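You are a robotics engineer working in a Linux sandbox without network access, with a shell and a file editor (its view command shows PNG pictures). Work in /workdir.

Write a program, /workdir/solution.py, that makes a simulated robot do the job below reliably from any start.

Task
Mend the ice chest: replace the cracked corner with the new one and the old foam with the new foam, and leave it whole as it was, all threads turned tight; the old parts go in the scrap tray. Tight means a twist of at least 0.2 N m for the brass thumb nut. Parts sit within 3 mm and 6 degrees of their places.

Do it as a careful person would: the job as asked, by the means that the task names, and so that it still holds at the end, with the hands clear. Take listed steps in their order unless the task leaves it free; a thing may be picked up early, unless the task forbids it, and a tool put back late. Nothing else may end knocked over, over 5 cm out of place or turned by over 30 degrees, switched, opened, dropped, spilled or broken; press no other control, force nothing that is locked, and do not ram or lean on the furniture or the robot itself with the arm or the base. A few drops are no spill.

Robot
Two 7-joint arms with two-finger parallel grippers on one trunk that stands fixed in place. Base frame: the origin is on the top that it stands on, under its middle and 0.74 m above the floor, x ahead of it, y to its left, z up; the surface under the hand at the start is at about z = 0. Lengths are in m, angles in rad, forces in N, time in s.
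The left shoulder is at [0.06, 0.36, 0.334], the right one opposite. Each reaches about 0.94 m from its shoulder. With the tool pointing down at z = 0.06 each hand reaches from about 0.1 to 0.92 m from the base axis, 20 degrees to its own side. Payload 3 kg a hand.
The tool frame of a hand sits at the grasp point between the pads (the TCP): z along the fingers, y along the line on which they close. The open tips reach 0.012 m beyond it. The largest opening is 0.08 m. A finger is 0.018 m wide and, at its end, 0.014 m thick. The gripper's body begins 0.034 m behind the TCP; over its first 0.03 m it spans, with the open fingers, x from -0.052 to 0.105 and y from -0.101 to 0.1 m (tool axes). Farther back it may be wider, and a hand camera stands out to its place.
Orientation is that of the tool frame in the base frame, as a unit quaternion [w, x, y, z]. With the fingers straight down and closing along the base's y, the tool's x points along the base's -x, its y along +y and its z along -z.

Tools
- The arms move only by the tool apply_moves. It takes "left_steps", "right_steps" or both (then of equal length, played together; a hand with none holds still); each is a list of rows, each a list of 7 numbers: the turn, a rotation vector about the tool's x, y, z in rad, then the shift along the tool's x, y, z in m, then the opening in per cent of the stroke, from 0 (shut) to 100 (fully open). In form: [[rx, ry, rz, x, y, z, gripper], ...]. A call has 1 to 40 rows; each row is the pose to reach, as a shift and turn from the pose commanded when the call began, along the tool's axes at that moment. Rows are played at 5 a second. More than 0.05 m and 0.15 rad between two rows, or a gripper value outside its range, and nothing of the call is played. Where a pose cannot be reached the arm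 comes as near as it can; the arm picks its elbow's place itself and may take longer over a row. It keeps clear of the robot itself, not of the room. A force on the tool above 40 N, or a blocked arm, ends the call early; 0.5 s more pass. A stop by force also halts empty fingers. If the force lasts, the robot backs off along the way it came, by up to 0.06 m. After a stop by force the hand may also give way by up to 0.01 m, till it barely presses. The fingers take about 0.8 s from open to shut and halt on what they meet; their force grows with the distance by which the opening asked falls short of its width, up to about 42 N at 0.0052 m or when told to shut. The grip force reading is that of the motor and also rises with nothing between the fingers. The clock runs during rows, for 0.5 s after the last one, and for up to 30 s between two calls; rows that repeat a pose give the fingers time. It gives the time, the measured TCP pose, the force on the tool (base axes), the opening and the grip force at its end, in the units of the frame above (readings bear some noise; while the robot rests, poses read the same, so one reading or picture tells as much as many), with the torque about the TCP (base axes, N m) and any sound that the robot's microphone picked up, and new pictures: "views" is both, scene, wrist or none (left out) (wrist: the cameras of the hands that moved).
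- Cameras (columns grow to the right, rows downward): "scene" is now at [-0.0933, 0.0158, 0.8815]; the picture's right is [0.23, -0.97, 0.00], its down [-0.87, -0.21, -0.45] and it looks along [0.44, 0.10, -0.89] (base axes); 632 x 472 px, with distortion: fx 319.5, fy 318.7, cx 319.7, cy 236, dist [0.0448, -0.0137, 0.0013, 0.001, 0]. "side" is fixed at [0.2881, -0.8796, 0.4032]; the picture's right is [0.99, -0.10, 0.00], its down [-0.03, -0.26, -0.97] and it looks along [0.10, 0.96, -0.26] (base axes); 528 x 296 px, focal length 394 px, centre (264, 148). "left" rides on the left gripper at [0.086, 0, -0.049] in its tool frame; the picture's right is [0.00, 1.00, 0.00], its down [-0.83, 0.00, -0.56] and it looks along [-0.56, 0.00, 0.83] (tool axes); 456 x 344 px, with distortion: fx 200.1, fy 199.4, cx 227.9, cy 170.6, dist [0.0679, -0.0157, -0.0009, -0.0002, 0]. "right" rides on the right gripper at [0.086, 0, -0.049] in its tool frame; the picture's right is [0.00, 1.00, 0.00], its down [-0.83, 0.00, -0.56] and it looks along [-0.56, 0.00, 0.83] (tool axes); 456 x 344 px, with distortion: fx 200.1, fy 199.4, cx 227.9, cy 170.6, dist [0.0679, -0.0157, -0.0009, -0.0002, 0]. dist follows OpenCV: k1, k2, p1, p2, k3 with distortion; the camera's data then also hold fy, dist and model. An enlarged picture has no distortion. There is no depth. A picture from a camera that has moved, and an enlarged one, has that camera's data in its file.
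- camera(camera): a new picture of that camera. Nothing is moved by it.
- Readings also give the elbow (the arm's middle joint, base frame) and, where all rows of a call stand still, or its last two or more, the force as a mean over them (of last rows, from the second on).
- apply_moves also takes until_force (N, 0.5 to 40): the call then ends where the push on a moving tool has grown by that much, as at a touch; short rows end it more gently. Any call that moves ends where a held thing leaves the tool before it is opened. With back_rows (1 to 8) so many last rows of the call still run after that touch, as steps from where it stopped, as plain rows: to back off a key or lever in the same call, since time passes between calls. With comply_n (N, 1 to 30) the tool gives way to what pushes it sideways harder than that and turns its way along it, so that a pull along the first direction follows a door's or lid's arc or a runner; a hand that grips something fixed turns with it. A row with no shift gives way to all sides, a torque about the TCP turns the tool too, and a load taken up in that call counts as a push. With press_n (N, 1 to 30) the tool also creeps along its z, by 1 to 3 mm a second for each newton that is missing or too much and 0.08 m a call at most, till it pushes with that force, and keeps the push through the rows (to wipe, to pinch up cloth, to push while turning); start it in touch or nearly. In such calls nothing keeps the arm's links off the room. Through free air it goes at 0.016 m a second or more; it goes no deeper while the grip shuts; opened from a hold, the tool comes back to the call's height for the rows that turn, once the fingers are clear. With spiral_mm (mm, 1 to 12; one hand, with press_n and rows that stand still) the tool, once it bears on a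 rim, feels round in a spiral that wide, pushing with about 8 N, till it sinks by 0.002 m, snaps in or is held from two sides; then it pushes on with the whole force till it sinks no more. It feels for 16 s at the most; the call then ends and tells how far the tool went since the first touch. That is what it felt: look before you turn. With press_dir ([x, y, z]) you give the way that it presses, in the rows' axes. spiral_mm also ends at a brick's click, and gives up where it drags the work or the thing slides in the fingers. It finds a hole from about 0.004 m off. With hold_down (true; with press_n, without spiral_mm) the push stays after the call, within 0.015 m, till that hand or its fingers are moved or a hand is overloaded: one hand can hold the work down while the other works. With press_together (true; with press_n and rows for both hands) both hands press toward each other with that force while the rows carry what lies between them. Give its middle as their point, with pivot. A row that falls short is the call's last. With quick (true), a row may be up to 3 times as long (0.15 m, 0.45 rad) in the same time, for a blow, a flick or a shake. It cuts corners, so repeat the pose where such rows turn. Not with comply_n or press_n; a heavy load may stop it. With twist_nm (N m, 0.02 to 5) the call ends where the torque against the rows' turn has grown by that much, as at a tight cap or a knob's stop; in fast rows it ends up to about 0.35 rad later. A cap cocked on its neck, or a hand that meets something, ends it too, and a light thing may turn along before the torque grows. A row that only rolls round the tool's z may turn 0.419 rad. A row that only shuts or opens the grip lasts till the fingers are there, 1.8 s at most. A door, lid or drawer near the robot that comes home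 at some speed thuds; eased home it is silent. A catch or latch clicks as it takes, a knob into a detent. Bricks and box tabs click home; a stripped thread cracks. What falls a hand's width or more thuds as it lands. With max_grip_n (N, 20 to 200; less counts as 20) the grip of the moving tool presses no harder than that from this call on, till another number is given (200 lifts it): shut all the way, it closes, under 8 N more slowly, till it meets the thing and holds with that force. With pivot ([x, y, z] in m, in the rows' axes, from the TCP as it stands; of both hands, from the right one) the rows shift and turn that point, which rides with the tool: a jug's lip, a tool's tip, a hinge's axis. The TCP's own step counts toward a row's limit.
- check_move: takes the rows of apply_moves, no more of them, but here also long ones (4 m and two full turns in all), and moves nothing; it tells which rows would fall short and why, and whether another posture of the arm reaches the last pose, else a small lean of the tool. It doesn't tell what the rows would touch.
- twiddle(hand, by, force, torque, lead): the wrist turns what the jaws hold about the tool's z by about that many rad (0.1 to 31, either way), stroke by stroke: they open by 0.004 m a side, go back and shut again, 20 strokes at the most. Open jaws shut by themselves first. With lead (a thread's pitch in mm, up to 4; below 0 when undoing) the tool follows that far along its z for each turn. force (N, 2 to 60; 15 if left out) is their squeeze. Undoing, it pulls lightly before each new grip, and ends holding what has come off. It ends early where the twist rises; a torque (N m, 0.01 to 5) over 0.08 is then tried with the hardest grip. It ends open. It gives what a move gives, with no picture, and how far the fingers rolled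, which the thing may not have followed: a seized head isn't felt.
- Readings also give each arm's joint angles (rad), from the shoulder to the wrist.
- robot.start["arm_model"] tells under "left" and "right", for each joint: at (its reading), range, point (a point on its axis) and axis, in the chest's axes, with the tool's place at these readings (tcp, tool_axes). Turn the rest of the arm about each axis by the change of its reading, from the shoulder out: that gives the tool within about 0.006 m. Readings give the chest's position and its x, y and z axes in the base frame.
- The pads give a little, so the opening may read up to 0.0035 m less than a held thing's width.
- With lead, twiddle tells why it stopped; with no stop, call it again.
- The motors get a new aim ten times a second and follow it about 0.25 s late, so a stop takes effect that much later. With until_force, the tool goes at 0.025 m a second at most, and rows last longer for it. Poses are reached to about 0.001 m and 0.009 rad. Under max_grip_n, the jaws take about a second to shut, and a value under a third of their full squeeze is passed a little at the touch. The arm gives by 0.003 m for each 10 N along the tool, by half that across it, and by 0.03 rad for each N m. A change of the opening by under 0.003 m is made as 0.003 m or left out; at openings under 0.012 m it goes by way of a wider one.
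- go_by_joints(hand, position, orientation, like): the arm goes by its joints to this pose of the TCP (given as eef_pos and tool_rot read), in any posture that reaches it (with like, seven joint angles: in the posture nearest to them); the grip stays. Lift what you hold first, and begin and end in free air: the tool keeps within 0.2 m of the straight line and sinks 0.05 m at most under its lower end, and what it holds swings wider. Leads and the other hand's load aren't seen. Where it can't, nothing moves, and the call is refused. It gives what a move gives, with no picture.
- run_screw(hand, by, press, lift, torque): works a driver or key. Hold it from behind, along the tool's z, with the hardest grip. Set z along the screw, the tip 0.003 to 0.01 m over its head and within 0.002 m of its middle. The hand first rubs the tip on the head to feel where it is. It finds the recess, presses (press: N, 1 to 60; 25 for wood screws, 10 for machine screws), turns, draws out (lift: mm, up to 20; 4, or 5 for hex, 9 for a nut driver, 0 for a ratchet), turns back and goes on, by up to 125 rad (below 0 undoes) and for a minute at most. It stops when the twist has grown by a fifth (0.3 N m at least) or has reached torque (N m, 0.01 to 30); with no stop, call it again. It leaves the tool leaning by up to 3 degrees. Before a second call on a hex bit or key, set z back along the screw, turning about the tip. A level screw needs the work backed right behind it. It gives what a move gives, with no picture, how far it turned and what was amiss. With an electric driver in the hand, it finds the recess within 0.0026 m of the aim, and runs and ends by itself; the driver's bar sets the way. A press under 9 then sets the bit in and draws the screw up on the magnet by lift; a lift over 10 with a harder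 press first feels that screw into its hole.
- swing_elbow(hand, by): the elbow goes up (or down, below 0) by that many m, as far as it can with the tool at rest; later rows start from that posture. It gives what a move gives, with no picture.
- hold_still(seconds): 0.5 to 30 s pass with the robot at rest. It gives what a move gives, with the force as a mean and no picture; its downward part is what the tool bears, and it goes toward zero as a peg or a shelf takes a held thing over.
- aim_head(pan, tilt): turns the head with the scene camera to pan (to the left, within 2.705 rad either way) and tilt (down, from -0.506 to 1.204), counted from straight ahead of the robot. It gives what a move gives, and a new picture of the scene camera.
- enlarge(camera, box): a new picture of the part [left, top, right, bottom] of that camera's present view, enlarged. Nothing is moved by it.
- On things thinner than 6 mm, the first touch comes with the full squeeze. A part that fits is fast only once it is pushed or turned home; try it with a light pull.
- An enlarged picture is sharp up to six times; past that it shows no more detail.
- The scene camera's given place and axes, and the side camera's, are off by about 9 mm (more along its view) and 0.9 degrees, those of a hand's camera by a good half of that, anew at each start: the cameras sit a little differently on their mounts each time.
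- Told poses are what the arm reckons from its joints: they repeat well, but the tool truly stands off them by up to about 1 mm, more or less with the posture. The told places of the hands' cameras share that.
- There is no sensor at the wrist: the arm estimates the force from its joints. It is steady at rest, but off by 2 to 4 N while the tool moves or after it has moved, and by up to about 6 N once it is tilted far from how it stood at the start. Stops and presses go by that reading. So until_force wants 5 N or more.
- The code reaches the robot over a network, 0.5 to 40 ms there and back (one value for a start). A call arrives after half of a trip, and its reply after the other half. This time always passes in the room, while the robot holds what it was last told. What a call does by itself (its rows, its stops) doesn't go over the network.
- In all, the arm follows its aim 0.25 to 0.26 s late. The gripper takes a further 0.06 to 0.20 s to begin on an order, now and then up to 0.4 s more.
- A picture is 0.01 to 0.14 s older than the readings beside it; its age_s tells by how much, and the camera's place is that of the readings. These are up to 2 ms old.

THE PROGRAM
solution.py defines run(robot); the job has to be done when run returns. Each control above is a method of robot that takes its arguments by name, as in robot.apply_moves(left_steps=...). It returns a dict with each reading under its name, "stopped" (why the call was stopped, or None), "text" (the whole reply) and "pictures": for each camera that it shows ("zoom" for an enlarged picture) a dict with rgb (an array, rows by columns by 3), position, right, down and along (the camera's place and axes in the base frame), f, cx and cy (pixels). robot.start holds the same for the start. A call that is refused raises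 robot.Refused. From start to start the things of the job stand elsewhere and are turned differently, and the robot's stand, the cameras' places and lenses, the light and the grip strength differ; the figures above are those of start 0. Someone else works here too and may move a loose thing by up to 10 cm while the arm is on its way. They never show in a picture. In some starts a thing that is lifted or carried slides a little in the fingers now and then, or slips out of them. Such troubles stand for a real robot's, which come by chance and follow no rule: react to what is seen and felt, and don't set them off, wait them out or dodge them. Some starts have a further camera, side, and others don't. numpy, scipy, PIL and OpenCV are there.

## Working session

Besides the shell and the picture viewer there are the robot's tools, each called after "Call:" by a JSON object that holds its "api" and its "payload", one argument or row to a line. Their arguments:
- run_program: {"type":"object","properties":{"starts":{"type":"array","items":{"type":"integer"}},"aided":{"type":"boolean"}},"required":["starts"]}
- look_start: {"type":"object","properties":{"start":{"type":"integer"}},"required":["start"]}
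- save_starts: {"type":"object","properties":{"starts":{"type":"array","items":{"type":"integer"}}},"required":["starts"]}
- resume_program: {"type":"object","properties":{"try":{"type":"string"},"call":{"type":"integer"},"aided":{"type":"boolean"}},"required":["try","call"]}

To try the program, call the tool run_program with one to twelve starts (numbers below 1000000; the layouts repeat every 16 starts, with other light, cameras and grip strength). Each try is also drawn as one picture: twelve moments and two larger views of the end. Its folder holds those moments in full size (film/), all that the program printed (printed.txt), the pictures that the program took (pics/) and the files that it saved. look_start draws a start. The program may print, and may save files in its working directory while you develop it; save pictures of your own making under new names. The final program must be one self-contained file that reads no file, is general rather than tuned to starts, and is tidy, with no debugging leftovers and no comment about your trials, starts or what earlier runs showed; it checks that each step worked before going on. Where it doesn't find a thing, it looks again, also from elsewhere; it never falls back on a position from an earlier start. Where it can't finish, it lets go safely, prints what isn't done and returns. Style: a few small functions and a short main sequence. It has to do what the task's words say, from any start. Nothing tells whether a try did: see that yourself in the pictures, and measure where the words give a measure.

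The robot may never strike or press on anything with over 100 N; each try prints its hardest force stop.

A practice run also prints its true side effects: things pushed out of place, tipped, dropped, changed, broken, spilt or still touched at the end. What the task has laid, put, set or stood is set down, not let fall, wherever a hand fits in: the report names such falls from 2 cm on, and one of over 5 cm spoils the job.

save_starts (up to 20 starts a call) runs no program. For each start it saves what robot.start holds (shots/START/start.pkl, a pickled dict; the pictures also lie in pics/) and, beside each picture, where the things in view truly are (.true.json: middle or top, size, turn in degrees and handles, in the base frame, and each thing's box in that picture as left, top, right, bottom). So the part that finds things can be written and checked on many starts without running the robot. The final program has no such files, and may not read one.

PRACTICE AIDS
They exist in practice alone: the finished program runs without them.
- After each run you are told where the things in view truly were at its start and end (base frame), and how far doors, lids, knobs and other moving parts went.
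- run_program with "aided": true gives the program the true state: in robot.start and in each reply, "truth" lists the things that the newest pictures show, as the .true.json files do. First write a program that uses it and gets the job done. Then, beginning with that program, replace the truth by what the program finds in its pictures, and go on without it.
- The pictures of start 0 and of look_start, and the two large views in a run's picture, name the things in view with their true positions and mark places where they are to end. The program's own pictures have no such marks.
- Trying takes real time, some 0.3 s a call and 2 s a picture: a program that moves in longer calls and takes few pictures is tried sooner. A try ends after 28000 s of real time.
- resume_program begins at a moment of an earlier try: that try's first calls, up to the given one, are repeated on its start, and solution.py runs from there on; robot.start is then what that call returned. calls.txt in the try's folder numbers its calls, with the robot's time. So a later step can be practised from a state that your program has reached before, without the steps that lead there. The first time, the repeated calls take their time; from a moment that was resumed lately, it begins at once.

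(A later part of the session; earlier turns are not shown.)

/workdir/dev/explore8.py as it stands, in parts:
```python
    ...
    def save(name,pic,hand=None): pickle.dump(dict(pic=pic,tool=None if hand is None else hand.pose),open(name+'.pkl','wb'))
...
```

```bash
cd /workdir; cat src/a_geometry.py src/b_shapes.py
```

```text
"""Mend the ice chest: nuts and bar off, cracked corner and old foam to the scrap tray, new foam and
new corner in, bar and nuts back on and tight.

Every thing is found by matching its known shape to the edges in a picture. Lengths are in m, angles
in rad, and a pose is a 4 x 4 matrix in the base frame.
"""
import contextlib
import functools
import itertools

import cv2
import numpy as np
from scipy.optimize import least_squares
from scipy.spatial import ConvexHull
from scipy.spatial.transform import Rotation


class Trouble(Exception):
    """A step cannot be finished."""


# ---------------------------------------------------------------- poses

def shift(x=0.0, y=0.0, z=0.0):
    pose = np.eye(4)
    pose[:3, 3] = x, y, z
    return pose


def turn(x=0.0, y=0.0, z=0.0):
    """The pose that turns by the rotation vector (x, y, z)."""
    pose = np.eye(4)
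    pose[:3, :3] = Rotation.from_rotvec([x, y, z]).as_matrix()
    return pose


def turns(count):
    """So many poses, turned evenly round z."""
    return [turn(z=2 * np.pi * k / count) for k in range(count)]


def lying(*down):
    """The attitude in which that direction of a thing points down."""
    return turn(*Rotation.align_vectors([(0, 0, -1)], [down])[0].as_rotvec())


def directions(count):
    """So many unit vectors, spread evenly."""
    z, angle = np.linspace(-1, 1, 2 * count + 1)[1::2], 2.4 * np.arange(count)
    return np.column_stack([np.sqrt(1 - z * z) * np.cos(angle), np.sqrt(1 - z * z) * np.sin(angle), z])


def inv(pose):
    return np.linalg.inv(pose)


def carry(pose, points):
    return np.asarray(points) @ pose[:3, :3].T + pose[:3, 3]


def rotvec(pose):
    return Rotation.from_matrix(pose[:3, :3]).as_rotvec()


def heading(pose):
    """How far a nearly upright pose is turned about the vertical."""
    return np.arctan2(pose[..., 1, 0] - pose[..., 0, 1], pose[..., 0, 0] + pose[..., 1, 1])


def near(a, b, distance, angle=np.pi):
    """Whether two poses differ by no more than this."""
    return np.linalg.norm(a[:3, 3] - b[:3, 3]) <= distance and np.linalg.norm(rotvec(inv(a) @ b)) <= angle


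def lean(pose):
    """How far a pose's z stands off the vertical."""
    return np.arccos(np.clip(pose[..., 2, 2], -1, 1))


def nudged(pose, step, axes):
    """The pose shifted by step[:3] and turned about its origin by step[3:], both along the given axes."""
    place = pose[:3, 3]
    return shift(*(place + axes @ step[:3])) @ turn(*(axes @ step[3:6])) @ shift(*-place) @ pose


UP = np.array([0.0, 0.0, 1.0])
DOWN = turn(y=np.pi)  # the tool with its fingers straight down


# ---------------------------------------------------------------- shapes

def block(xs, ys, zs, radius=0.0, bevel=(0.0, 0.0)):
    """Corners of a box with rounded upright edges (one radius or four) and bevels at bottom and top."""
    points = []
    levels = [(zs[0], bevel[0]), (zs[0] + bevel[0], 0), (zs[1] - bevel[1], 0), (zs[1], bevel[1])]
    for k, r in enumerate(np.broadcast_to(radius, 4)):
        side = np.array([(1, 1), (-1, 1), (-1, -1), (1, -1)][k])
        corner = np.array([xs[int(side[0] > 0)], ys[int(side[1] > 0)]])
        for (z, inset), angle in itertools.product(levels, np.linspace(k, k + 1, 6) * np.pi / 2):
            arc = max(r - inset, 0) * np.array([np.cos(angle), np.sin(angle)])
            points.append([*(corner - side * max(r, inset) + arc), z])
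    return np.array(points)


def disc(radius, zs, bevel=(0.0, 0.0)):
    return block((-radius, radius), (-radius, radius), zs, radius, bevel)


def cut(points, low=(-1, -1, -1), high=(1, 1, 1)):
    return np.clip(points, low, high)


def hole(x, z, radius, facing):
    """Edge samples round the mouth of a hole in a face that looks up (1) or down (-1)."""
    angles = np.arange(16) * np.pi / 8
    return [[x + radius * c, radius * s, z, -s, c, 0, 0, 0, facing, 0, 0, facing, radius * np.pi / 8, 1]
            for c, s in zip(np.cos(angles), np.sin(angles))]


def hull_edges(hull, spacing):
    """Samples along the edges of a hull: point, direction, both face normals, length, sharpness."""
    samples = []
    for face, corners in enumerate(hull.simplices):
        for k, other in enumerate(hull.neighbors[face]):
            one, two = hull.equations[face, :3], hull.equations[other, :3]
            if other > face and one @ two < 0.999:
                a, b = hull.points[np.delete(corners, k)]
                length = np.linalg.norm(b - a)
                count = int(np.ceil(length / spacing))
                samples += [[*(a + (b - a) * (i + 0.5) / count), *((b - a) / length), *one, *two,
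                             length / count, one @ two < 0.5] for i in range(count)]
    return samples


class Shape:
    """A solid made of convex pieces, with samples along the edges that a camera may see."""

    def __init__(self, pieces, holes=(), spacing=0.002):
        self.pieces, self.holes = list(pieces), list(holes)
        hulls = [ConvexHull(np.unique(piece.round(7), axis=0)) for piece in pieces]
        self.planes = [np.unique(hull.equations.round(6), axis=0) for hull in hulls]
        self.corners = np.vstack([hull.points[hull.vertices] for hull in hulls])
        self.middle, self.size = (self.corners.min(0) + self.corners.max(0)) / 2, np.ptp(self.corners, axis=0)
        self.heart = (self.pieces[0].min(0) + self.pieces[0].max(0)) / 2  # the middle of its main piece
        edges = np.array([sample for hull in hulls for sample in hull_edges(hull, spacing)])
        point, one, two = edges[:, :3], 4e-4 * edges[:, 6:9], 4e-4 * edges[:, 9:12]
        seam = (self.gap(point + one + two) > 0) & (
            (self.gap(point + one - two) < 0) | (self.gap(point - one + two) < 0))
        self.edges = np.vstack([edges[~seam], np.reshape(holes, (-1, 14))])

    def gap(self, points):
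        """Roughly how far the points lie outside the solid; negative inside."""
        return np.min([(points @ p[:, :3].T + p[:, 3]).max(1) for p in self.planes], axis=0)

    def meets(self, other, pose, margin):
        """Whether another solid, which has that pose in this one's frame, comes within the margin of it."""
        own = carry(inv(pose), self.edges[:, :3])
        if (abs(other.middle.clip(own.min(0), own.max(0)) - other.middle) > other.size / 2 + margin).any():
            return False
        return min(other.gap(own).min(), self.gap(carry(pose, other.corners)).min()) < margin

    def resting(self, attitude):
        """The pose in which the solid lies in that attitude on the level plane, with its middle over the origin."""
        x, y, _ = carry(attitude, self.middle)
        return shift(-x, -y, -carry(attitude, self.corners)[:, 2].min()) @ attitude

    def hides(self, points, eye):
        """Which of the points this solid hides from the eye."""
        hidden = np.zeros(len(points), bool)
        for p in self.planes:
            outside, rate = points @ p[:, :3].T + p[:, 3] + 2e-4, (eye - points) @ p[:, :3].T
            crossing = -outside / np.where(rate == 0, 1e-12, rate)
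            enters, leaves = np.where(rate < 0, crossing, 0).max(1), np.where(rate >= 0, crossing, 1).min(1)
            hidden |= np.maximum(enters, 0) < np.minimum(leaves, 1)
        return hidden

    def outline(self, pose, view):
        """Points, directions and foreshortened lengths of the silhouette and the sharp edges that the view shows."""
        eye = carry(inv(pose), view.eye)
        sight = eye - self.edges[:, :3]
        one, two = ((self.edges[:, k:k + 3] * sight).sum(1) > 0 for k in (6, 9))
        edges = self.edges[(one != two) | (one & two & (self.edges[:, 13] > 0))]
        edges = edges[~self.hides(edges[:, :3], eye)]
        edges = edges[view.shows(carry(pose, edges[:, :3]))]
        sight = eye - edges[:, :3]
        broadside = np.linalg.norm(np.cross(edges[:, 3:6], sight), axis=1) / np.linalg.norm(sight, axis=1)
        return edges[:, :3], edges[:, 3:6], edges[:, 12] * broadside


def joined(placed):
    """One shape from (shape, pose) pairs."""
    return Shape([carry(pose, piece) for shape, pose in placed for piece in shape.pieces], spacing=0.003)


def corner_wall(zs):
    """The pieces of the rounded L-shaped wall that the pocket and the corner's skirt both have."""
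    rims = [[(-0.0205, -0.0105 - r)] + [(0.0105 + r * np.sin(a), -0.0105 - r * np.cos(a))
                                        for a in np.linspace(0, np.pi / 2, 4)] + [(0.0105 + r, 0.0205)]
            for r in (0.010, 0.014)]
    return [np.array([(*xy, z) for rim in rims for xy in rim[k:k + 2] for z in zs]) for k in range(5)]


# The chest's frame lies on the bench under its middle, with the broken corner at +x, -y.
DECK = 0.152  # height of the upturned bottom of the chest
STUDS = [shift(0.0439, -0.0611, DECK), shift(0.1061, 0.0011, DECK)]
NUT_SEATS = [stud @ shift(z=0.012) for stud in STUDS]
THREAD = 0.006  # how far above its seat a nut leaves the thread
PITCH = 1  # of that thread, in mm
BAR_SEAT = shift(0.075, -0.03, DECK + 0.003) @ turn(z=np.pi / 4)
CORNER_SEAT = shift(0.1105, -0.0655, DECK)
FOAM_SEAT = shift(0.1105, -0.0655, 0.116)

BAND = block((-0.135, 0.135), (-0.09, 0.09), (0.106, DECK), 0.014, (0, 0.0015))
FOOT = block((-0.024, 0.024), (-0.024, 0.024), (DECK, 0.178), 0.013, (0, 0.002))
CHEST = Shape([cut(BAND, high=(1, 1, 0.116)), cut(BAND, (-1, -1, 0.116), (0.09, 1, 1)),
               cut(BAND, (0.09, -0.045, 0.116))]
              + [carry(FOAM_SEAT, piece) for piece in corner_wall((0, 0.01))]
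              + [FOOT + (0.1095 * x, 0.064 * y, 0) for x, y in ((1, 1), (-1, 1), (-1, -1))]
              + [carry(stud, piece) for stud in STUDS
                 for piece in (disc(0.008, (0, 0.003)), disc(0.003, (0.003, 0.021), (0, 0.0013)))])
NUT = Shape([disc(0.012, (0, 0.012))], hole(0, 0.012, 0.004, 1) + hole(0, 0, 0.004, -1))
BAR = Shape([block((-0.055, 0.055), (-0.0078, 0.0078), (0, 0.009))],
            sum((hole(x, z, 0.004, up) for x in (-0.044, 0.044) for z, up in ((0, -1), (0.009, 1))), []))
FOAM = Shape([block((-0.02, 0.02), (-0.02, 0.02), (0, 0.056), 0.009, (0.003, 0.003))])
TONGUE = [(x, y, z) for x, half in ((0.02, 0.016), (0.0615, 0.0125)) for y in (-half, half) for z in (0, 0.003)]
CORNER = Shape([block((-0.0245, 0.0245), (-0.0245, 0.0245), (0, 0.025), (0, 0, 0, 0.014), (0, 0.001)),
                carry(turn(z=0.75 * np.pi), TONGUE)] + corner_wall((-0.026, 0)))
TRAY = Shape([block((-0.097, 0.097), (-0.0595, 0.0595), (0, 0.004), 0.007)]
             + [carry(half, wall) for half in turns(2) for wall in (
                 block((0.097, 0.1), (-0.056, 0.056), (0, 0.03)), block((-0.094, 0.094), (0.0595, 0.0625), (0, 0.03)))])
POST = block((-0.018, 0.018), (-0.018, 0.018), (0.004, 0.058), 0.008, (0, 0.002))
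STAND = Shape([block((-0.097, 0.097), (-0.032, 0.032), (0, 0.004)), POST + (0.059, 0, 0), POST - (0.045, 0, 0)])
BENCH = Shape([block((-1, 1), (-1, 1), (-0.5, 0))], spacing=1)
BODY = Shape([block((-0.137, 0.137), (-0.092, 0.092), (0, 0.106), 0.014),  # of the chest, with handles and latch
              block((-0.15, 0.15), (-0.044, 0.044), (0.055, 0.09)), block((-0.018, 0.018), (-0.1, 0), (0.015, 0.055))],
             spacing=0.01)
ARM_FOOT = Shape([disc(0.08, (0, 0.3))], spacing=0.05)
TRUNK = Shape([np.vstack([disc(0.04, (0, 0.08)), disc(0.02, (0.3, 0.31)) - (0.02, 0, 0)])], spacing=0.05)
WALL = 0.75  # x of the wall behind the bench, against which a leaflet leans behind the tray
LEAFLET = Shape([np.array([(x, y, z) for x, z in ((0.535, 0), (WALL, 0), (WALL, 0.27)) for y in (-0.27, 0.27)])],
                spacing=0.1)
FINGER = Shape([block((-0.009, 0.009), (0, 0.014), (-0.01, 0.012)),
                np.vstack([block((-0.009, 0.009), (0.002, 0.015), (-0.01, -0.009)),
                           block((-0.011, 0.011), (0.012, 0.028), (-0.036, -0.026))])], spacing=0.004)
PALM = Shape([block((-0.053, 0.036), (-0.105, 0.105), (-0.16, -0.031)),
              block((0.036, 0.109), (-0.02, 0.02), (-0.1, -0.029))], spacing=0.015)
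WRIST = Shape([block((-0.06, 0.16), (-0.09, 0.09), (-0.3, -0.15), 0.05)], spacing=0.03)  # x toward the shoulder
BULK = np.vstack([PALM.corners, disc(0.08, (-0.32, -0.15))])  # the outermost points of hand and wrist
```

```bash
cd /workdir; cat src/c_vision.py
```

```text
# ---------------------------------------------------------------- seeing

# How far off a pose may be, along and about x, y and z: that of a thing on a known level, of the same through
# a camera that is off, of one that may be leaning on something, and (in the tool's axes) of one between the pads.
FLAT = (0.01, 0.01, 0, 0, 0, 0.1)
SEEMING = (0.015, 0.015, 0.015, 0.015, 0.015, 0.1)
ASKEW = (0.01, 0.01, 0.01, 0.25, 0.25, 0.15)
IN_HAND = (0.004, 0.0005, 0.004, 0.01, 0.15, 0.01)


class View:
    """An enlarged picture, the pose of its camera, and the (shape, pose) pairs that block its sight."""

    def __init__(self, picture, correction=np.eye(4), blockers=()):
        self.rgb, self.f = picture['rgb'], picture['f']
        self.centre = np.array([picture['cx'], picture['cy']])
        self.told, self.blockers = camera_pose(picture), list(blockers)
        self.pose = self.told @ correction
        self.shade = np.log(cv2.GaussianBlur(self.rgb.astype(np.float32), (0, 0), 0.8) + 25)

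    @property
    def eye(self):
        return self.pose[:3, 3]

    def pixels(self, points, pose=None):
        local = carry(inv(self.pose if pose is None else pose), points)
        return self.centre + self.f * local[..., :2] / np.maximum(local[..., 2:], 1e-3)

    def grain(self, points):
        """The size of a pixel at the points."""
        return carry(inv(self.pose), points)[..., 2] / self.f

    def shows(self, points):
        pixels = self.pixels(points)
        seen = ((pixels > 3) & (pixels < np.array(self.rgb.shape[1::-1]) - 4)).all(1)
        for shape, pose in self.blockers:
            seen &= ~shape.hides(carry(inv(pose), points), carry(inv(pose), self.eye))
        return seen

    def flatten(self, points, height):
        """Where the lines of sight through the points meet the level plane at that height."""
        return self.eye + (points - self.eye) * (height - self.eye[2]) / (points[..., 2:] - self.eye[2])

    def levelled(self, pose, point):
        """The pose, set upright on the bench so that this point of its frame stays where it is seen."""
        return shift(*self.flatten(carry(pose, point), point[2])) @ turn(z=heading(pose)) @ shift(*-point)

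    def raised(self, pose, point, level):
        """The pose, brought along the line of sight till this point of its frame is no lower than the level."""
        point = carry(pose, point)
        return shift(*(self.flatten(point, max(level, point[2])) - point)) @ pose

    def unexplained(self):
        """An image that is 0 along the edges of the things that block the sight, and 1 elsewhere."""
        image = np.ones(self.rgb.shape[:2], np.float32)
        for shape, pose in self.blockers:
            points, directions, lengths = shape.outline(pose, self)
            ends = [self.pixels(carry(pose, points + way * directions * lengths[:, None])) for way in (-0.7, 0.7)]
            for a, b, grain in zip(*np.int32(ends).tolist(), self.grain(carry(pose, points))):
                cv2.line(image, a, b, 0, int(0.004 / grain) + 2)
        return image

    def plan(self, image, middle, half, cell):
        """The image as a map of the level plane through middle; rows run along y, columns along x."""
        x, y = np.meshgrid(*[np.arange(-half, half + 1) * cell] * 2)
        blur = max(0.3, 0.5 * cell / self.grain(middle))
        return sample(cv2.GaussianBlur(image, (0, 0), blur), self.pixels(middle + np.dstack([x, y, 0 * x])))


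def camera_pose(picture):
    pose = shift(*picture['position'])
    pose[:3, :3] = Rotation.from_matrix(np.transpose([picture[k] for k in ('right', 'down', 'along')])).as_matrix()
    return pose


def sample(image, pixels):
    return cv2.remap(image, pixels.astype(np.float32), None, cv2.INTER_LINEAR, borderMode=cv2.BORDER_REPLICATE)


def edge_matches(shape, pose, view, reach):
    """For each visible edge sample: its point, its normal in the picture, the pixel of the likeliest
    edge within reach, how clear that edge is (0 to 1), and the sample's length."""
    points, directions, lengths = shape.outline(pose, view)
    if len(points) < 8:
        return np.zeros((1, 3)), np.zeros((1, 2)), np.zeros((1, 2)), np.zeros(1), np.ones(1)
    placed = carry(pose, points)
    pixels = view.pixels(placed)
    along = view.pixels(carry(pose, points + 1e-4 * directions)) - pixels
    along /= np.linalg.norm(along, axis=1, keepdims=True) + 1e-9
    normals = along[:, ::-1] * (1, -1)
    span = np.clip(reach / view.grain(placed), 2, 40)
    steps = np.arange(-np.ceil(span.max()) - 2, np.ceil(span.max()) + 2.1, 0.5)
    lines = pixels[:, None] + steps[:, None] * normals[:, None]
    profile = np.mean([sample(view.shade, lines + k * along[:, None]) for k in (-2, 0, 2)], axis=0)
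    steps, slope = steps[2:-2], np.linalg.norm(profile[:, 4:] - profile[:, :-4], axis=2)
    peak = (slope >= np.roll(slope, 1, 1)) & (slope >= np.roll(slope, -1, 1)) & (abs(steps) <= span[:, None])
    merit = peak * np.sqrt(slope) * np.exp(-(steps / span[:, None]) ** 2)
    rows, best = np.arange(len(points)), merit.argmax(1).clip(1, len(steps) - 2)
    before, top, after = (slope[rows, best + k] for k in (-1, 0, 1))
    offset = steps[best] + 0.25 * np.clip((after - before) / (2 * top - before - after + 1e-9), -1, 1)
    clarity = np.clip((top - 0.02) / 0.06, 0, 1) * (merit.max(1) > 0)
    return points, normals, pixels + offset[:, None] * normals, clarity, lengths


def support(shape, pose, view):
    """The share and the length of the shape's visible outline that lies on an edge in the picture. The share
    counts less if other things explain those edges, and the length only so far as they run in several directions."""
    tolerance = max(0.0008, 1.5 * view.grain(pose[:3, 3]))
    points, normals, found, clarity, lengths = edge_matches(shape, pose, view, 2 * tolerance)
    placed = carry(pose, points)
    miss = np.linalg.norm(view.pixels(placed) - found, axis=1) * view.grain(placed)
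    borne = lengths * clarity * np.exp(-(miss / tolerance) ** 2)
    across = max(np.linalg.eigvalsh(normals.T * borne @ normals)[0], 0)
    own = borne @ sample(view.unexplained, found[None])[0] / lengths.sum()
    return borne.sum() / lengths.sum() * min(1, 0.5 + 2 * own), min(borne.sum(), 4.5 * across)


def fit(shape, pose, views, slack, reach=0.004, axes=np.eye(3), mount=np.zeros(6)):
    """Moves the pose till the shape's edges lie on those of the views. slack tells how far it may be off,
    along and about the axes, and mount the same for the camera, whose pose is corrected in the views."""
    spread = np.concatenate([slack, mount])
    free, first, x = spread > 0, [view.pose for view in views], np.zeros(np.count_nonzero(spread))

    def poses(values):
        step = np.zeros(12)
        step[free] = values * spread[free]
        return nudged(pose, step[:6], axes), [start @ shift(*step[6:9]) @ turn(*step[9:]) for start in first]

    def misses(values):
        moved, cameras = poses(values)
        return np.concatenate([((view.pixels(carry(moved, points), camera) - found) * normals).sum(1) * scale
                               for view, camera, (points, normals, found, scale) in zip(views, cameras, matches)]
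                              + [values])

    def loss(squares):
        tame = 1 / (1 + squares)
        terms = weights * np.array([np.log1p(squares), tame, -tame ** 2])
        terms[:, -len(x):] = squares[-len(x):], np.ones(len(x)), np.zeros(len(x))
        return terms

    for span in np.geomspace(reach, 0.001, 5):
        moved, matches, weights = poses(x)[0], [], []
        for view in views:
            points, normals, found, clarity, lengths = edge_matches(shape, moved, view, span)
            grain = view.grain(carry(moved, points))
            matches.append((points, normals, found, grain / np.maximum(span / 3, 0.7 * grain)))
            weights.append(clarity * lengths / 0.004)
        weights = np.concatenate(weights + [np.ones(len(x))])
        x = least_squares(misses, x, loss=loss, max_nfev=12).x
        for view, camera in zip(views, poses(x)[1]):
            view.pose = camera
    return poses(x)[0]


def likeness(shade, colours):
    """How like one of the colours each pixel is, from 0 to 1; hue counts for more than brightness."""
    miss = shade[..., None, :] - np.log(np.array(colours, np.float32).reshape(-1, 3) + 25)
    brighter = miss.mean(-1)
    return np.exp(-((miss - brighter[..., None]) ** 2).sum(-1) / 0.14 ** 2 - (brighter / 0.6) ** 2).max(-1)


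def credit(shape, pose, view, colour):
    """From 0 to 1, how surely the view shows the shape there: by its edges, if enough of them are in sight
    and the colour just inside them is right."""
    share, length = support(shape, pose, view)
    if length == 0:
        return 0.0
    points = carry(pose, 0.85 * shape.outline(pose, view)[0] + 0.15 * shape.middle)
    tint = likeness(sample(view.shade, view.pixels(points)[None]), colour).mean()
    return share * min(1, tint / 0.12) * min(1, 1.3 * length / shape.size.sum())


def likeliest(matches, least=0.0):
    """The best of the (credit, pose) pairs, of which no more are drawn once one is plain; no pose if none has
    the least credit."""
    best = least, None
    for match in matches:
        best = max(best, match, key=lambda pair: pair[0])
        if best[0] > 0.84:
            break
    return best


def blobs(view, colour, width):
    """Points on the lines of sight to patches of that colour and width (in pixels), the clearest first."""
    scale = min(1, 16 / width)
    like = cv2.resize(likeness(view.shade, colour), None, fx=scale, fy=scale, interpolation=cv2.INTER_AREA)
    merit = cv2.GaussianBlur(like, (0, 0), width * scale / 4) - cv2.GaussianBlur(like, (0, 0), width * scale * 0.8)
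    rows, columns = np.nonzero((merit == cv2.dilate(merit, np.ones((15, 15)))) & (merit > 0.06))
    rays = ((np.column_stack([columns, rows]) + 0.5) / scale - view.centre) / view.f
    return carry(view.pose, np.column_stack([rays, np.ones(len(rays))]))[np.argsort(-merit[rows, columns])]


def edge_map(view, middle, half, cell):
    """A map of the unexplained edges round middle, as the cosine and sine of twice their direction."""
    image = view.plan(view.shade, middle, half, cell)
    dx, dy = (cv2.Sobel(image, cv2.CV_32F, *order, scale=0.25) for order in ((1, 0), (0, 1)))
    power = (dx * dx + dy * dy).sum(2, keepdims=True) + 0.1 ** 2
    weight = view.plan(view.unexplained, middle, half, cell)[..., None] / power
    return cv2.GaussianBlur(np.dstack([(dy * dy - dx * dx).sum(2), -2 * (dx * dy).sum(2)]) * weight, (0, 0), 1)


def scan(shape, rests, view, place, radius, cell):
    """For each way to lie (rests), the pose within radius of place at which the shape's outline suits the edges
    best, to within a cell; the best of them come first."""
    wide, far, guesses = int(1.1 * shape.size.max() / cell), int(radius / cell) + 1, []
    height = np.mean([np.quantile(carry(rest, shape.corners)[:, 2], 0.7) for rest in rests])
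    middle = np.array([place[0], place[1], height])
    edges = edge_map(view, middle, wide + far, cell)
    for pose in shift(place[0], place[1]) @ rests:
        points, directions, lengths = shape.outline(pose, view)
        if len(points) < 8:
            continue
        flat = view.flatten(carry(pose, points), height)
        along = view.flatten(carry(pose, points + 1e-4 * directions), height) - flat
        angle = 2 * np.arctan2(along[:, 1], along[:, 0])
        column, row = np.clip(np.rint((flat - middle)[:, :2] / cell), -wide, wide).astype(int).T + wide
        pattern = np.zeros((2 * wide + 1, 2 * wide + 1, 2), np.float32)
        np.add.at(pattern, (row, column), lengths[:, None] * np.column_stack([np.cos(angle), np.sin(angle)]))
        _, score, _, spot = cv2.minMaxLoc(cv2.matchTemplate(edges, pattern, cv2.TM_CCORR))
        guesses.append((score / np.sqrt(lengths.sum()), shift(*(np.array(spot) - far) * cell) @ pose))
    return [pose for _, pose in sorted(guesses, key=lambda guess: -guess[0])]


def search(shape, rests, view, place, radius, coarse=False):
    """Likely poses, the best first, for the shape within radius of place and lying in one of the poses rests,
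    or only roughly so if the search is coarse."""
    cells, tried, slack = (35, 24, ASKEW) if coarse else (70, 6, FLAT)
    cell = shape.size.max() / cells
    guesses = scan(shape, rests, view, place, radius, cell)
    poses = [fit(shape, guess, [view], slack, 3 * cell) for guess in guesses[:tried]]
    return sorted(poses, key=lambda pose: -np.prod(support(shape, pose, view)))
```

```bash
cd /workdir; rm -rf /tmp/src_v45; cp -r src /tmp/src_v45; cp solution.py /tmp/solution_v45_final.py; grep -c "DEV ONLY" solution.py; python -c "import solution"
```

```text
0
```

Call:
{"api": "run_program", "payload": {
  "starts": [2008,2009,2010,2011,2012,2013,2014,2015,2016,2017,2018,2019]
}}

```text
start 2008: the program ran to its end; ended at 1301 s after 390 calls; force stops 0; side effects: none; picture: runs/021_start2008/film.png
truly, at the start (base frame, m): ice chest middle [0.231, 0.145, 0.089], turned -99.0 degrees; new corner middle [0.187, -0.191, 0.016], turned 117.0 degrees; new foam middle [0.468, 0.027, 0.028], turned 149.0 degrees; clamp bar middle [0.193, 0.075, 0.16], turned -54.0 degrees; brass thumb nut middle [0.167, 0.111, 0.17], turned -99.0 degrees; brass thumb nut middle [0.218, 0.04, 0.17], turned -99.0 degrees; cracked corner middle [0.168, 0.057, 0.152], turned -99.0 degrees; corner scrap top [0.46, -0.22, 0.004], turned -90.0 degrees; chest leaflet middle [0.636, -0.19, 0.133], turned -90.0 degrees; scrap tray middle [0.46, -0.22, 0.015], turned -90.0 degrees
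truly, at the end (base frame, m): ice chest middle [0.233, 0.144, 0.089], turned -98.0 degrees; new corner middle [0.17, 0.056, 0.152], turned -98.0 degrees; new foam middle [0.156, 0.045, 0.144], turned 171.0 degrees; clamp bar middle [0.196, 0.075, 0.159], turned -53.0 degrees; brass thumb nut middle [0.17, 0.109, 0.17], turned -162.0 degrees; brass thumb nut middle [0.222, 0.038, 0.17], turned 168.0 degrees; cracked corner middle [0.474, -0.175, 0.02], turned -135.0 degrees; old foam middle [0.459, -0.266, 0.032], turned -135.0 degrees; corner scrap top [0.46, -0.22, 0.004], turned -90.0 degrees

start 2009: the program ran to its end; ended at 1217 s after 351 calls; force stops 0; side effects: none; picture: runs/021_start2009/film.png
truly, at the start (base frame, m): ice chest middle [0.311, 0.23, 0.089], turned -69.0 degrees; new corner middle [0.343, -0.027, 0.039], turned -90.0 degrees; new foam middle [0.24, -0.074, 0.028], turned 136.0 degrees; clamp bar middle [0.314, 0.151, 0.16], turned -24.0 degrees; brass thumb nut middle [0.273, 0.169, 0.17], turned -69.0 degrees; brass thumb nut middle [0.354, 0.133, 0.17], turned -69.0 degrees; cracked corner middle [0.301, 0.123, 0.152], turned -69.0 degrees; corner scrap top [0.465, -0.093, 0.004], turned -90.0 degrees; chest leaflet middle [0.646, -0.045, 0.133], turned -89.0 degrees; scrap tray middle [0.465, -0.093, 0.015], turned -90.0 degrees
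truly, at the end (base frame, m): ice chest middle [0.312, 0.225, 0.089], turned -69.0 degrees; new corner middle [0.302, 0.118, 0.152], turned -69.0 degrees; new foam middle [0.293, 0.101, 0.144], turned 111.0 degrees; clamp bar middle [0.315, 0.146, 0.159], turned -24.0 degrees; brass thumb nut middle [0.274, 0.163, 0.17], turned -161.0 degrees; brass thumb nut middle [0.354, 0.128, 0.17], turned 164.0 degrees; cracked corner middle [0.475, -0.044, 0.02], turned -134.0 degrees; old foam middle [0.466, -0.136, 0.032], turned -89.0 degrees; corner scrap top [0.465, -0.093, 0.004], turned -90.0 degrees

start 2010: the program ran to its end; ended at 1157 s after 374 calls; force stops 0; side effects: none; picture: runs/021_start2010/film.png
truly, at the start (base frame, m): ice chest middle [0.293, 0.342, 0.089], turned -94.0 degrees; new corner middle [0.312, 0.055, 0.016], turned 76.0 degrees; new foam middle [0.445, 0.149, 0.028], turned -32.0 degrees; clamp bar middle [0.261, 0.269, 0.16], turned -49.0 degrees; brass thumb nut middle [0.232, 0.303, 0.17], turned -94.0 degrees; brass thumb nut middle [0.29, 0.236, 0.17], turned -94.0 degrees; cracked corner middle [0.238, 0.249, 0.152], turned -94.0 degrees; corner scrap top [0.458, -0.105, 0.004], turned -90.0 degrees; chest leaflet middle [0.64, -0.083, 0.133], turned -92.0 degrees; scrap tray middle [0.458, -0.105, 0.015], turned -90.0 degrees
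truly, at the end (base frame, m): ice chest middle [0.291, 0.339, 0.089], turned -94.0 degrees; new corner middle [0.234, 0.246, 0.152], turned -94.0 degrees; new foam middle [0.221, 0.234, 0.144], turned -95.0 degrees; clamp bar middle [0.259, 0.267, 0.159], turned -49.0 degrees; brass thumb nut middle [0.23, 0.299, 0.17], turned -174.0 degrees; brass thumb nut middle [0.287, 0.233, 0.17], turned -145.0 degrees; cracked corner middle [0.47, -0.06, 0.02], turned -135.0 degrees; old foam middle [0.461, -0.151, 0.032], turned -90.0 degrees; corner scrap top [0.458, -0.105, 0.004], turned -90.0 degrees

start 2011: the program ran to its end; ended at 1219 s after 357 calls; force stops 0; side effects: none; picture: runs/021_start2011/film.png
truly, at the start (base frame, m): ice chest middle [0.323, 0.195, 0.089], turned -50.0 degrees; new corner middle [0.343, -0.177, 0.039], turned -90.0 degrees; new foam middle [0.161, -0.078, 0.028], turned 34.0 degrees; clamp bar middle [0.351, 0.121, 0.16], turned -5.0 degrees; brass thumb nut middle [0.307, 0.125, 0.17], turned -50.0 degrees; brass thumb nut middle [0.395, 0.117, 0.17], turned -50.0 degrees; cracked corner middle [0.349, 0.091, 0.152], turned -50.0 degrees; corner scrap top [0.46, -0.22, 0.004], turned -90.0 degrees; chest leaflet middle [0.642, -0.24, 0.133], turned -90.0 degrees; scrap tray middle [0.46, -0.22, 0.015], turned -90.0 degrees
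truly, at the end (base frame, m): ice chest middle [0.321, 0.188, 0.089], turned -51.0 degrees; new corner middle [0.345, 0.083, 0.152], turned -51.0 degrees; new foam middle [0.342, 0.064, 0.144], turned 39.0 degrees; clamp bar middle [0.348, 0.114, 0.159], turned -6.0 degrees; brass thumb nut middle [0.304, 0.118, 0.17], turned 134.0 degrees; brass thumb nut middle [0.391, 0.108, 0.17], turned 119.0 degrees; cracked corner middle [0.473, -0.171, 0.02], turned -135.0 degrees; old foam middle [0.459, -0.265, 0.032], turned -135.0 degrees; corner scrap top [0.46, -0.22, 0.004], turned -90.0 degrees

start 2012: the program ran to its end; ended at 1310 s after 408 calls; force stops 0; side effects: none; picture: runs/021_start2012/film.png
truly, at the start (base frame, m): ice chest middle [0.286, 0.2, 0.089], turned -124.0 degrees; new corner middle [0.224, -0.117, 0.016], turned -9.0 degrees; new foam middle [0.123, -0.018, 0.028], turned 12.0 degrees; clamp bar middle [0.222, 0.152, 0.16], turned -79.0 degrees; brass thumb nut middle [0.213, 0.195, 0.17], turned -124.0 degrees; brass thumb nut middle [0.231, 0.109, 0.17], turned -124.0 degrees; cracked corner middle [0.192, 0.146, 0.152], turned -124.0 degrees; corner scrap top [0.452, -0.143, 0.004], turned -96.0 degrees; chest leaflet middle [0.649, -0.13, 0.133], turned -89.0 degrees; scrap tray middle [0.452, -0.143, 0.015], turned -96.0 degrees
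truly, at the end (base frame, m): ice chest middle [0.287, 0.191, 0.089], turned -121.0 degrees; new corner middle [0.197, 0.133, 0.152], turned -122.0 degrees; new foam middle [0.178, 0.129, 0.144], turned 59.0 degrees; clamp bar middle [0.227, 0.14, 0.159], turned -76.0 degrees; brass thumb nut middle [0.215, 0.183, 0.17], turned -157.0 degrees; brass thumb nut middle [0.237, 0.098, 0.17], turned -154.0 degrees; cracked corner middle [0.463, -0.109, 0.02], turned 177.0 degrees; old foam middle [0.449, -0.19, 0.032], turned 175.0 degrees; corner scrap top [0.452, -0.143, 0.004], turned -96.0 degrees

start 2013: the program ran to its end; ended at 1206 s after 368 calls; force stops 0; side effects: none; picture: runs/021_start2013/film.png
truly, at the start (base frame, m): ice chest middle [0.346, 0.132, 0.089], turned -47.0 degrees; new corner middle [0.255, -0.241, 0.016], turned 178.0 degrees; new foam middle [0.135, -0.125, 0.028], turned 129.0 degrees; clamp bar middle [0.378, 0.059, 0.16], turned -2.0 degrees; brass thumb nut middle [0.334, 0.061, 0.17], turned -47.0 degrees; brass thumb nut middle [0.422, 0.058, 0.17], turned -47.0 degrees; cracked corner middle [0.377, 0.029, 0.152], turned -47.0 degrees; corner scrap top [0.444, -0.216, 0.004], turned -91.0 degrees; chest leaflet middle [0.642, -0.28, 0.133], turned -88.0 degrees; scrap tray middle [0.444, -0.216, 0.015], turned -91.0 degrees
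truly, at the end (base frame, m): ice chest middle [0.344, 0.125, 0.089], turned -49.0 degrees; new corner middle [0.372, 0.019, 0.152], turned -49.0 degrees; clamp bar middle [0.374, 0.051, 0.159], turned -3.0 degrees; brass thumb nut middle [0.33, 0.054, 0.17], turned -55.0 degrees; brass thumb nut middle [0.417, 0.048, 0.17], turned -90.0 degrees; cracked corner middle [0.457, -0.172, 0.02], turned -136.0 degrees; old foam middle [0.444, -0.262, 0.032], turned -136.0 degrees; corner scrap top [0.444, -0.216, 0.004], turned -91.0 degrees

start 2014: the program ran to its end; ended at 1213 s after 394 calls; force stops 0; side effects: none; picture: runs/021_start2014/film.png
truly, at the start (base frame, m): ice chest middle [0.318, 0.167, 0.089], turned -103.0 degrees; new corner middle [0.138, -0.044, 0.016], turned -5.0 degrees; new foam middle [0.304, -0.079, 0.028], turned -113.0 degrees; clamp bar middle [0.275, 0.1, 0.16], turned -58.0 degrees; brass thumb nut middle [0.252, 0.138, 0.17], turned -103.0 degrees; brass thumb nut middle [0.298, 0.063, 0.17], turned -103.0 degrees; cracked corner middle [0.249, 0.084, 0.152], turned -103.0 degrees; corner scrap top [0.443, -0.215, 0.004], turned -88.0 degrees; chest leaflet middle [0.644, -0.242, 0.133], turned -89.0 degrees; scrap tray middle [0.443, -0.215, 0.015], turned -88.0 degrees
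truly, at the end (base frame, m): ice chest middle [0.312, 0.158, 0.089], turned -103.0 degrees; new corner middle [0.244, 0.075, 0.152], turned -103.0 degrees; new foam middle [0.228, 0.064, 0.144], turned -103.0 degrees; clamp bar middle [0.27, 0.09, 0.159], turned -58.0 degrees; brass thumb nut middle [0.246, 0.128, 0.17], turned 74.0 degrees; brass thumb nut middle [0.293, 0.053, 0.17], turned -134.0 degrees; cracked corner middle [0.453, -0.169, 0.02], turned -132.0 degrees; old foam middle [0.444, -0.261, 0.032], turned -133.0 degrees; corner scrap top [0.443, -0.215, 0.004], turned -88.0 degrees

start 2015: the program ran to its end; ended at 1547 s after 523 calls; force stops 0; side effects: none; picture: runs/021_start2015/film.png
truly, at the start (base frame, m): ice chest middle [0.154, 0.1, 0.089], turned -89.0 degrees; new corner middle [0.365, -0.047, 0.016], turned 168.0 degrees; new foam middle [0.12, -0.137, 0.028], turned -151.0 degrees; clamp bar middle [0.128, 0.025, 0.16], turned -44.0 degrees; brass thumb nut middle [0.097, 0.056, 0.17], turned -89.0 degrees; brass thumb nut middle [0.16, -0.006, 0.17], turned -89.0 degrees; cracked corner middle [0.107, 0.003, 0.152], turned -89.0 degrees; corner scrap top [0.445, -0.278, 0.004], turned -98.0 degrees; chest leaflet middle [0.644, -0.224, 0.133], turned -89.0 degrees; scrap tray middle [0.445, -0.278, 0.015], turned -98.0 degrees; lid liner middle [0.355, -0.498, 0.016], turned 0.0 degrees
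truly, at the end (base frame, m): ice chest middle [0.152, 0.099, 0.089], turned -90.0 degrees; new corner middle [0.103, 0.003, 0.152], turned -90.0 degrees; new foam middle [0.09, -0.01, 0.144], turned -90.0 degrees; clamp bar middle [0.125, 0.024, 0.159], turned -45.0 degrees; brass thumb nut middle [0.094, 0.055, 0.17], turned 146.0 degrees; brass thumb nut middle [0.156, -0.007, 0.17], turned 91.0 degrees; cracked corner middle [0.458, -0.243, 0.02], turned 176.0 degrees; old foam middle [0.438, -0.323, 0.032], turned 127.0 degrees; corner scrap top [0.445, -0.278, 0.004], turned -98.0 degrees

start 2016: the program ran to its end; ended at 1179 s after 359 calls; force stops 0; side effects: none; picture: runs/021_start2016/film.png
truly, at the start (base frame, m): ice chest middle [0.406, 0.22, 0.089], turned -95.0 degrees; new corner middle [0.127, -0.001, 0.016], turned -6.0 degrees; new foam middle [0.22, 0.151, 0.028], turned -117.0 degrees; clamp bar middle [0.373, 0.148, 0.16], turned -50.0 degrees; brass thumb nut middle [0.344, 0.182, 0.17], turned -95.0 degrees; brass thumb nut middle [0.401, 0.114, 0.17], turned -95.0 degrees; cracked corner middle [0.35, 0.128, 0.152], turned -95.0 degrees; corner scrap top [0.45, -0.116, 0.004], turned -86.0 degrees; chest leaflet middle [0.642, -0.175, 0.133], turned -88.0 degrees; scrap tray middle [0.45, -0.116, 0.015], turned -86.0 degrees
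truly, at the end (base frame, m): ice chest middle [0.404, 0.217, 0.089], turned -95.0 degrees; new corner middle [0.349, 0.124, 0.152], turned -95.0 degrees; new foam middle [0.334, 0.112, 0.144], turned -5.0 degrees; clamp bar middle [0.373, 0.144, 0.159], turned -50.0 degrees; brass thumb nut middle [0.343, 0.178, 0.17], turned -133.0 degrees; brass thumb nut middle [0.4, 0.111, 0.17], turned 173.0 degrees; cracked corner middle [0.458, -0.069, 0.02], turned -130.0 degrees; old foam middle [0.452, -0.162, 0.032], turned -85.0 degrees; corner scrap top [0.45, -0.116, 0.004], turned -86.0 degrees

start 2017: the program ran to its end; ended at 1308 s after 382 calls; force stops 0; side effects: none; picture: runs/021_start2017/film.png
truly, at the start (base frame, m): ice chest middle [0.218, 0.125, 0.089], turned -59.0 degrees; new corner middle [0.18, -0.26, 0.016], turned 101.0 degrees; new foam middle [0.42, 0.169, 0.028], turned 121.0 degrees; clamp bar middle [0.233, 0.047, 0.16], turned -14.0 degrees; brass thumb nut middle [0.191, 0.058, 0.17], turned -59.0 degrees; brass thumb nut middle [0.276, 0.036, 0.17], turned -59.0 degrees; cracked corner middle [0.226, 0.017, 0.152], turned -59.0 degrees; corner scrap top [0.443, -0.232, 0.004], turned -87.0 degrees; chest leaflet middle [0.637, -0.188, 0.133], turned -90.0 degrees; scrap tray middle [0.443, -0.232, 0.015], turned -87.0 degrees
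truly, at the end (base frame, m): ice chest middle [0.217, 0.122, 0.089], turned -60.0 degrees; new corner middle [0.222, 0.014, 0.152], turned -60.0 degrees; new foam middle [0.218, -0.005, 0.144], turned 30.0 degrees; clamp bar middle [0.23, 0.044, 0.159], turned -15.0 degrees; brass thumb nut middle [0.188, 0.055, 0.17], turned -70.0 degrees; brass thumb nut middle [0.273, 0.032, 0.17], turned -122.0 degrees; cracked corner middle [0.451, -0.185, 0.02], turned -131.0 degrees; old foam middle [0.446, -0.277, 0.032], turned -132.0 degrees; corner scrap top [0.443, -0.232, 0.004], turned -87.0 degrees

start 2018: the program ran to its end; ended at 1171 s after 334 calls; force stops 0; side effects: none; picture: runs/021_start2018/film.png
truly, at the start (base frame, m): ice chest middle [0.314, 0.116, 0.089], turned -29.0 degrees; new corner middle [0.343, -0.177, 0.039], turned -90.0 degrees; new foam middle [0.214, -0.098, 0.028], turned 112.0 degrees; clamp bar middle [0.367, 0.056, 0.16], turned 16.0 degrees; brass thumb nut middle [0.325, 0.044, 0.17], turned -29.0 degrees; brass thumb nut middle [0.41, 0.068, 0.17], turned -29.0 degrees; cracked corner middle [0.376, 0.027, 0.152], turned -29.0 degrees; corner scrap top [0.46, -0.22, 0.004], turned -90.0 degrees; chest leaflet middle [0.641, -0.24, 0.133], turned -92.0 degrees; scrap tray middle [0.46, -0.22, 0.015], turned -90.0 degrees
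truly, at the end (base frame, m): ice chest middle [0.31, 0.107, 0.089], turned -31.0 degrees; new corner middle [0.369, 0.017, 0.152], turned -33.0 degrees; new foam middle [0.372, -0.002, 0.144], turned 59.0 degrees; clamp bar middle [0.36, 0.046, 0.159], turned 14.0 degrees; brass thumb nut middle [0.318, 0.035, 0.17], turned -37.0 degrees; brass thumb nut middle [0.403, 0.056, 0.17], turned 142.0 degrees; cracked corner middle [0.47, -0.173, 0.02], turned -135.0 degrees; old foam middle [0.461, -0.266, 0.032], turned -45.0 degrees; corner scrap top [0.46, -0.22, 0.004], turned -90.0 degrees

start 2019: the program ran to its end; ended at 1389 s after 372 calls; force stops 0; side effects: none; picture: runs/021_start2019/film.png
truly, at the start (base frame, m): ice chest middle [0.313, 0.158, 0.089], turned -71.0 degrees; new corner middle [0.343, -0.177, 0.039], turned -90.0 degrees; new foam middle [0.192, -0.136, 0.028], turned -38.0 degrees; clamp bar middle [0.312, 0.079, 0.16], turned -26.0 degrees; brass thumb nut middle [0.272, 0.098, 0.17], turned -71.0 degrees; brass thumb nut middle [0.351, 0.059, 0.17], turned -71.0 degrees; cracked corner middle [0.298, 0.052, 0.152], turned -71.0 degrees; corner scrap top [0.467, -0.256, 0.004], turned -90.0 degrees; chest leaflet middle [0.642, -0.24, 0.133], turned -90.0 degrees; scrap tray middle [0.467, -0.256, 0.015], turned -90.0 degrees
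truly, at the end (base frame, m): ice chest middle [0.308, 0.152, 0.089], turned -73.0 degrees; new corner middle [0.289, 0.045, 0.152], turned -72.0 degrees; new foam middle [0.282, 0.028, 0.144], turned -73.0 degrees; clamp bar middle [0.306, 0.071, 0.159], turned -28.0 degrees; brass thumb nut middle [0.266, 0.093, 0.17], turned -165.0 degrees; brass thumb nut middle [0.344, 0.052, 0.17], turned -175.0 degrees; cracked corner middle [0.481, -0.198, 0.02], turned -134.0 degrees; old foam middle [0.467, -0.291, 0.032], turned -136.0 degrees; corner scrap top [0.467, -0.256, 0.004], turned -90.0 degrees
```

```bash
cd /workdir/runs; for d in 021_*; do echo "$d printed: $(wc -c < $d/printed.txt) bytes; twiddles $(grep -c twiddle $d/calls.txt)"; done; ls 021_start2013 021_start2013/film | head -40
```

```text
021_start2008 printed: 0 bytes; twiddles 12
021_start2009 printed: 0 bytes; twiddles 12
021_start2010 printed: 0 bytes; twiddles 12
021_start2011 printed: 0 bytes; twiddles 12
021_start2012 printed: 0 bytes; twiddles 12
021_start2013 printed: 0 bytes; twiddles 12
021_start2014 printed: 0 bytes; twiddles 12
021_start2015 printed: 0 bytes; twiddles 13
021_start2016 printed: 0 bytes; twiddles 12
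021_start2017 printed: 0 bytes; twiddles 12
021_start2018 printed: 0 bytes; twiddles 12
021_start2019 printed: 0 bytes; twiddles 14
021_start2013:
calls.txt
film
film.png
pics
printed.txt
solution.py

021_start2013/film:
00_0s.png
01_12s.png
02_38s.png
03_57s.png
04_78s.png
05_167s.png
06_298s.png
07_522s.png
08_636s.png
09_743s.png
10_1004s.png
11_1206s.png
```

View /workdir/runs/021_start2013/film.png

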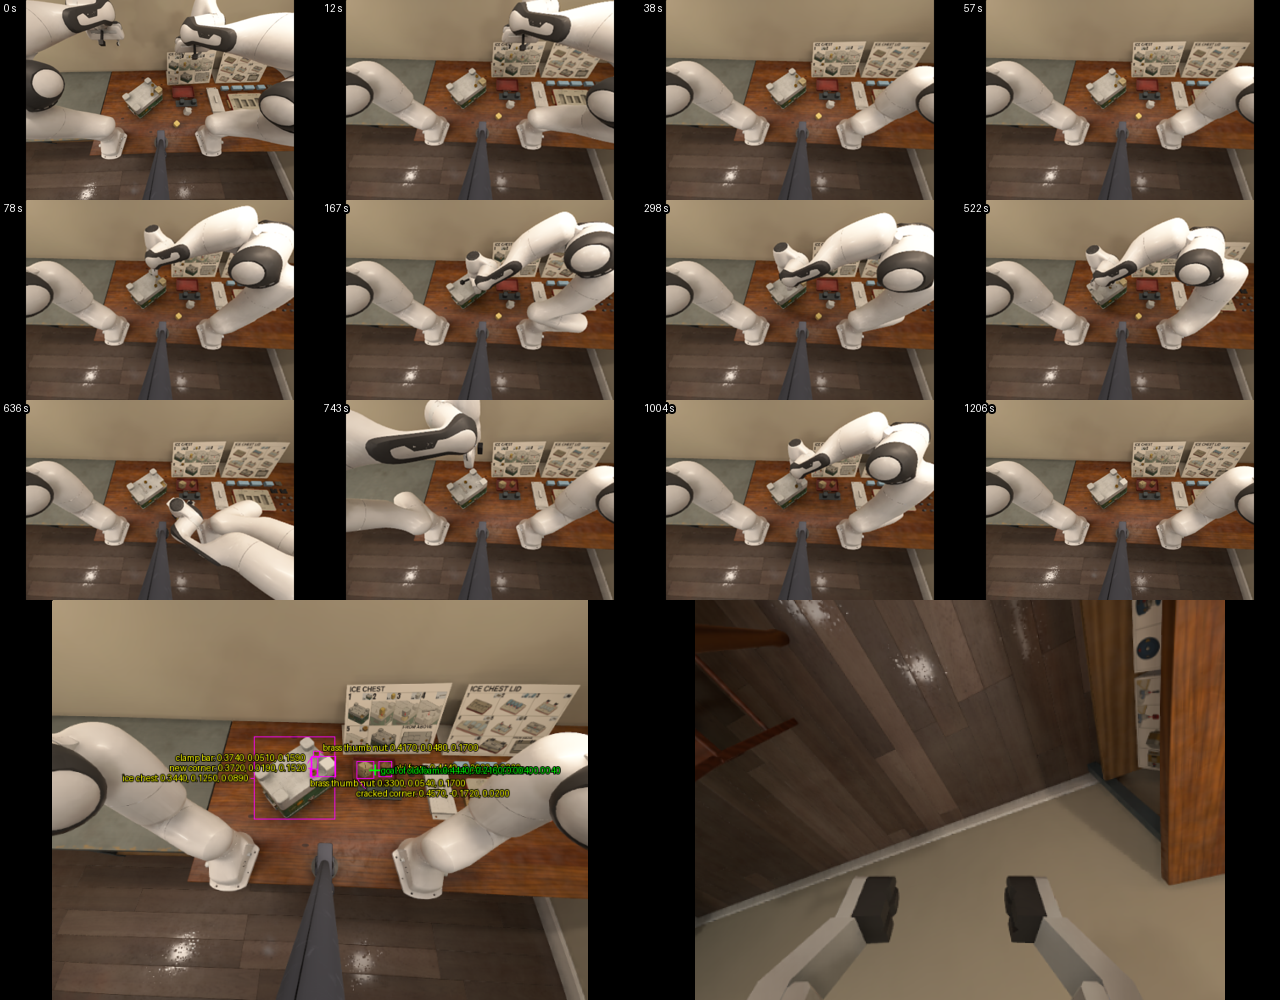

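```bash
cd /workdir/runs; ls 021_start2013/pics | grep -v json | wc -l; ls 021_start2013/pics | grep -v json | tr '\n' ' ' | cut -c1-1500; python - <<'E'
import glob, numpy as np
from PIL import Image, ImageDraw
fs=sorted(f for f in glob.glob('021_start2013/pics/*') if not f.endswith('.json'))
fs=fs[-48:]
W,H=160,120
im=Image.new('RGB',(8*W,6*H))
for k,f in enumerate(fs):
    p=Image.open(f).convert('RGB'); p.thumbnail((W,H)); ImageDraw.Draw(p).text((2,2),f.split('/')[-1][:4],fill=(255,255,0)); im.paste(p,(k%8*W,k//8*H))
im.save('/tmp/a.png')
E
```

```text
112
000_left.png 000_right.png 000_scene.png 000_side.png 001_scene.png 015_zoom.png 016_zoom.png 017_zoom.png 018_zoom.png 020_zoom.png 021_zoom.png 023_zoom.png 024_zoom.png 025_zoom.png 026_zoom.png 027_zoom.png 029_zoom.png 030_zoom.png 031_zoom.png 033_zoom.png 034_zoom.png 035_zoom.png 037_zoom.png 038_zoom.png 039_zoom.png 040_zoom.png 051_zoom.png 054_zoom.png 058_zoom.png 062_zoom.png 066_zoom.png 067_zoom.png 084_zoom.png 085_zoom.png 091_zoom.png 095_zoom.png 096_zoom.png 112_zoom.png 113_zoom.png 119_zoom.png 122_zoom.png 123_zoom.png 130_zoom.png 131_zoom.png 137_zoom.png 140_zoom.png 141_zoom.png 146_zoom.png 147_zoom.png 155_zoom.png 156_zoom.png 157_zoom.png 158_zoom.png 161_zoom.png 165_zoom.png 169_zoom.png 170_zoom.png 175_zoom.png 176_zoom.png 183_zoom.png 188_zoom.png 194_zoom.png 195_zoom.png 203_zoom.png 206_zoom.png 222_zoom.png 225_zoom.png 228_zoom.png 232_zoom.png 236_zoom.png 242_zoom.png 243_zoom.png 251_zoom.png 267_zoom.png 268_zoom.png 274_zoom.png 275_zoom.png 284_zoom.png 287_zoom.png 288_zoom.png 293_zoom.png 294_zoom.png 300_zoom.png 303_zoom.png 304_zoom.png 313_zoom.png 314_zoom.png 317_zoom.png 318_zoom.png 327_zoom.png 328_zoom.png 331_zoom.png 332_zoom.png 339_zoom.png 340_zoom.png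 343_zoom.png 344_zoom.png 349_zoom.png 350_zoom.png 357_zoom.png 360_zoom.png 361_zoom.png 370_zoom.png 371_zoom.png 374_zoom.png 375_zoom.png 384_zoom.png 385_zoom.png 388_zoom.png 389_zoom.png 396_zoom.png 397_zoom.png 
```

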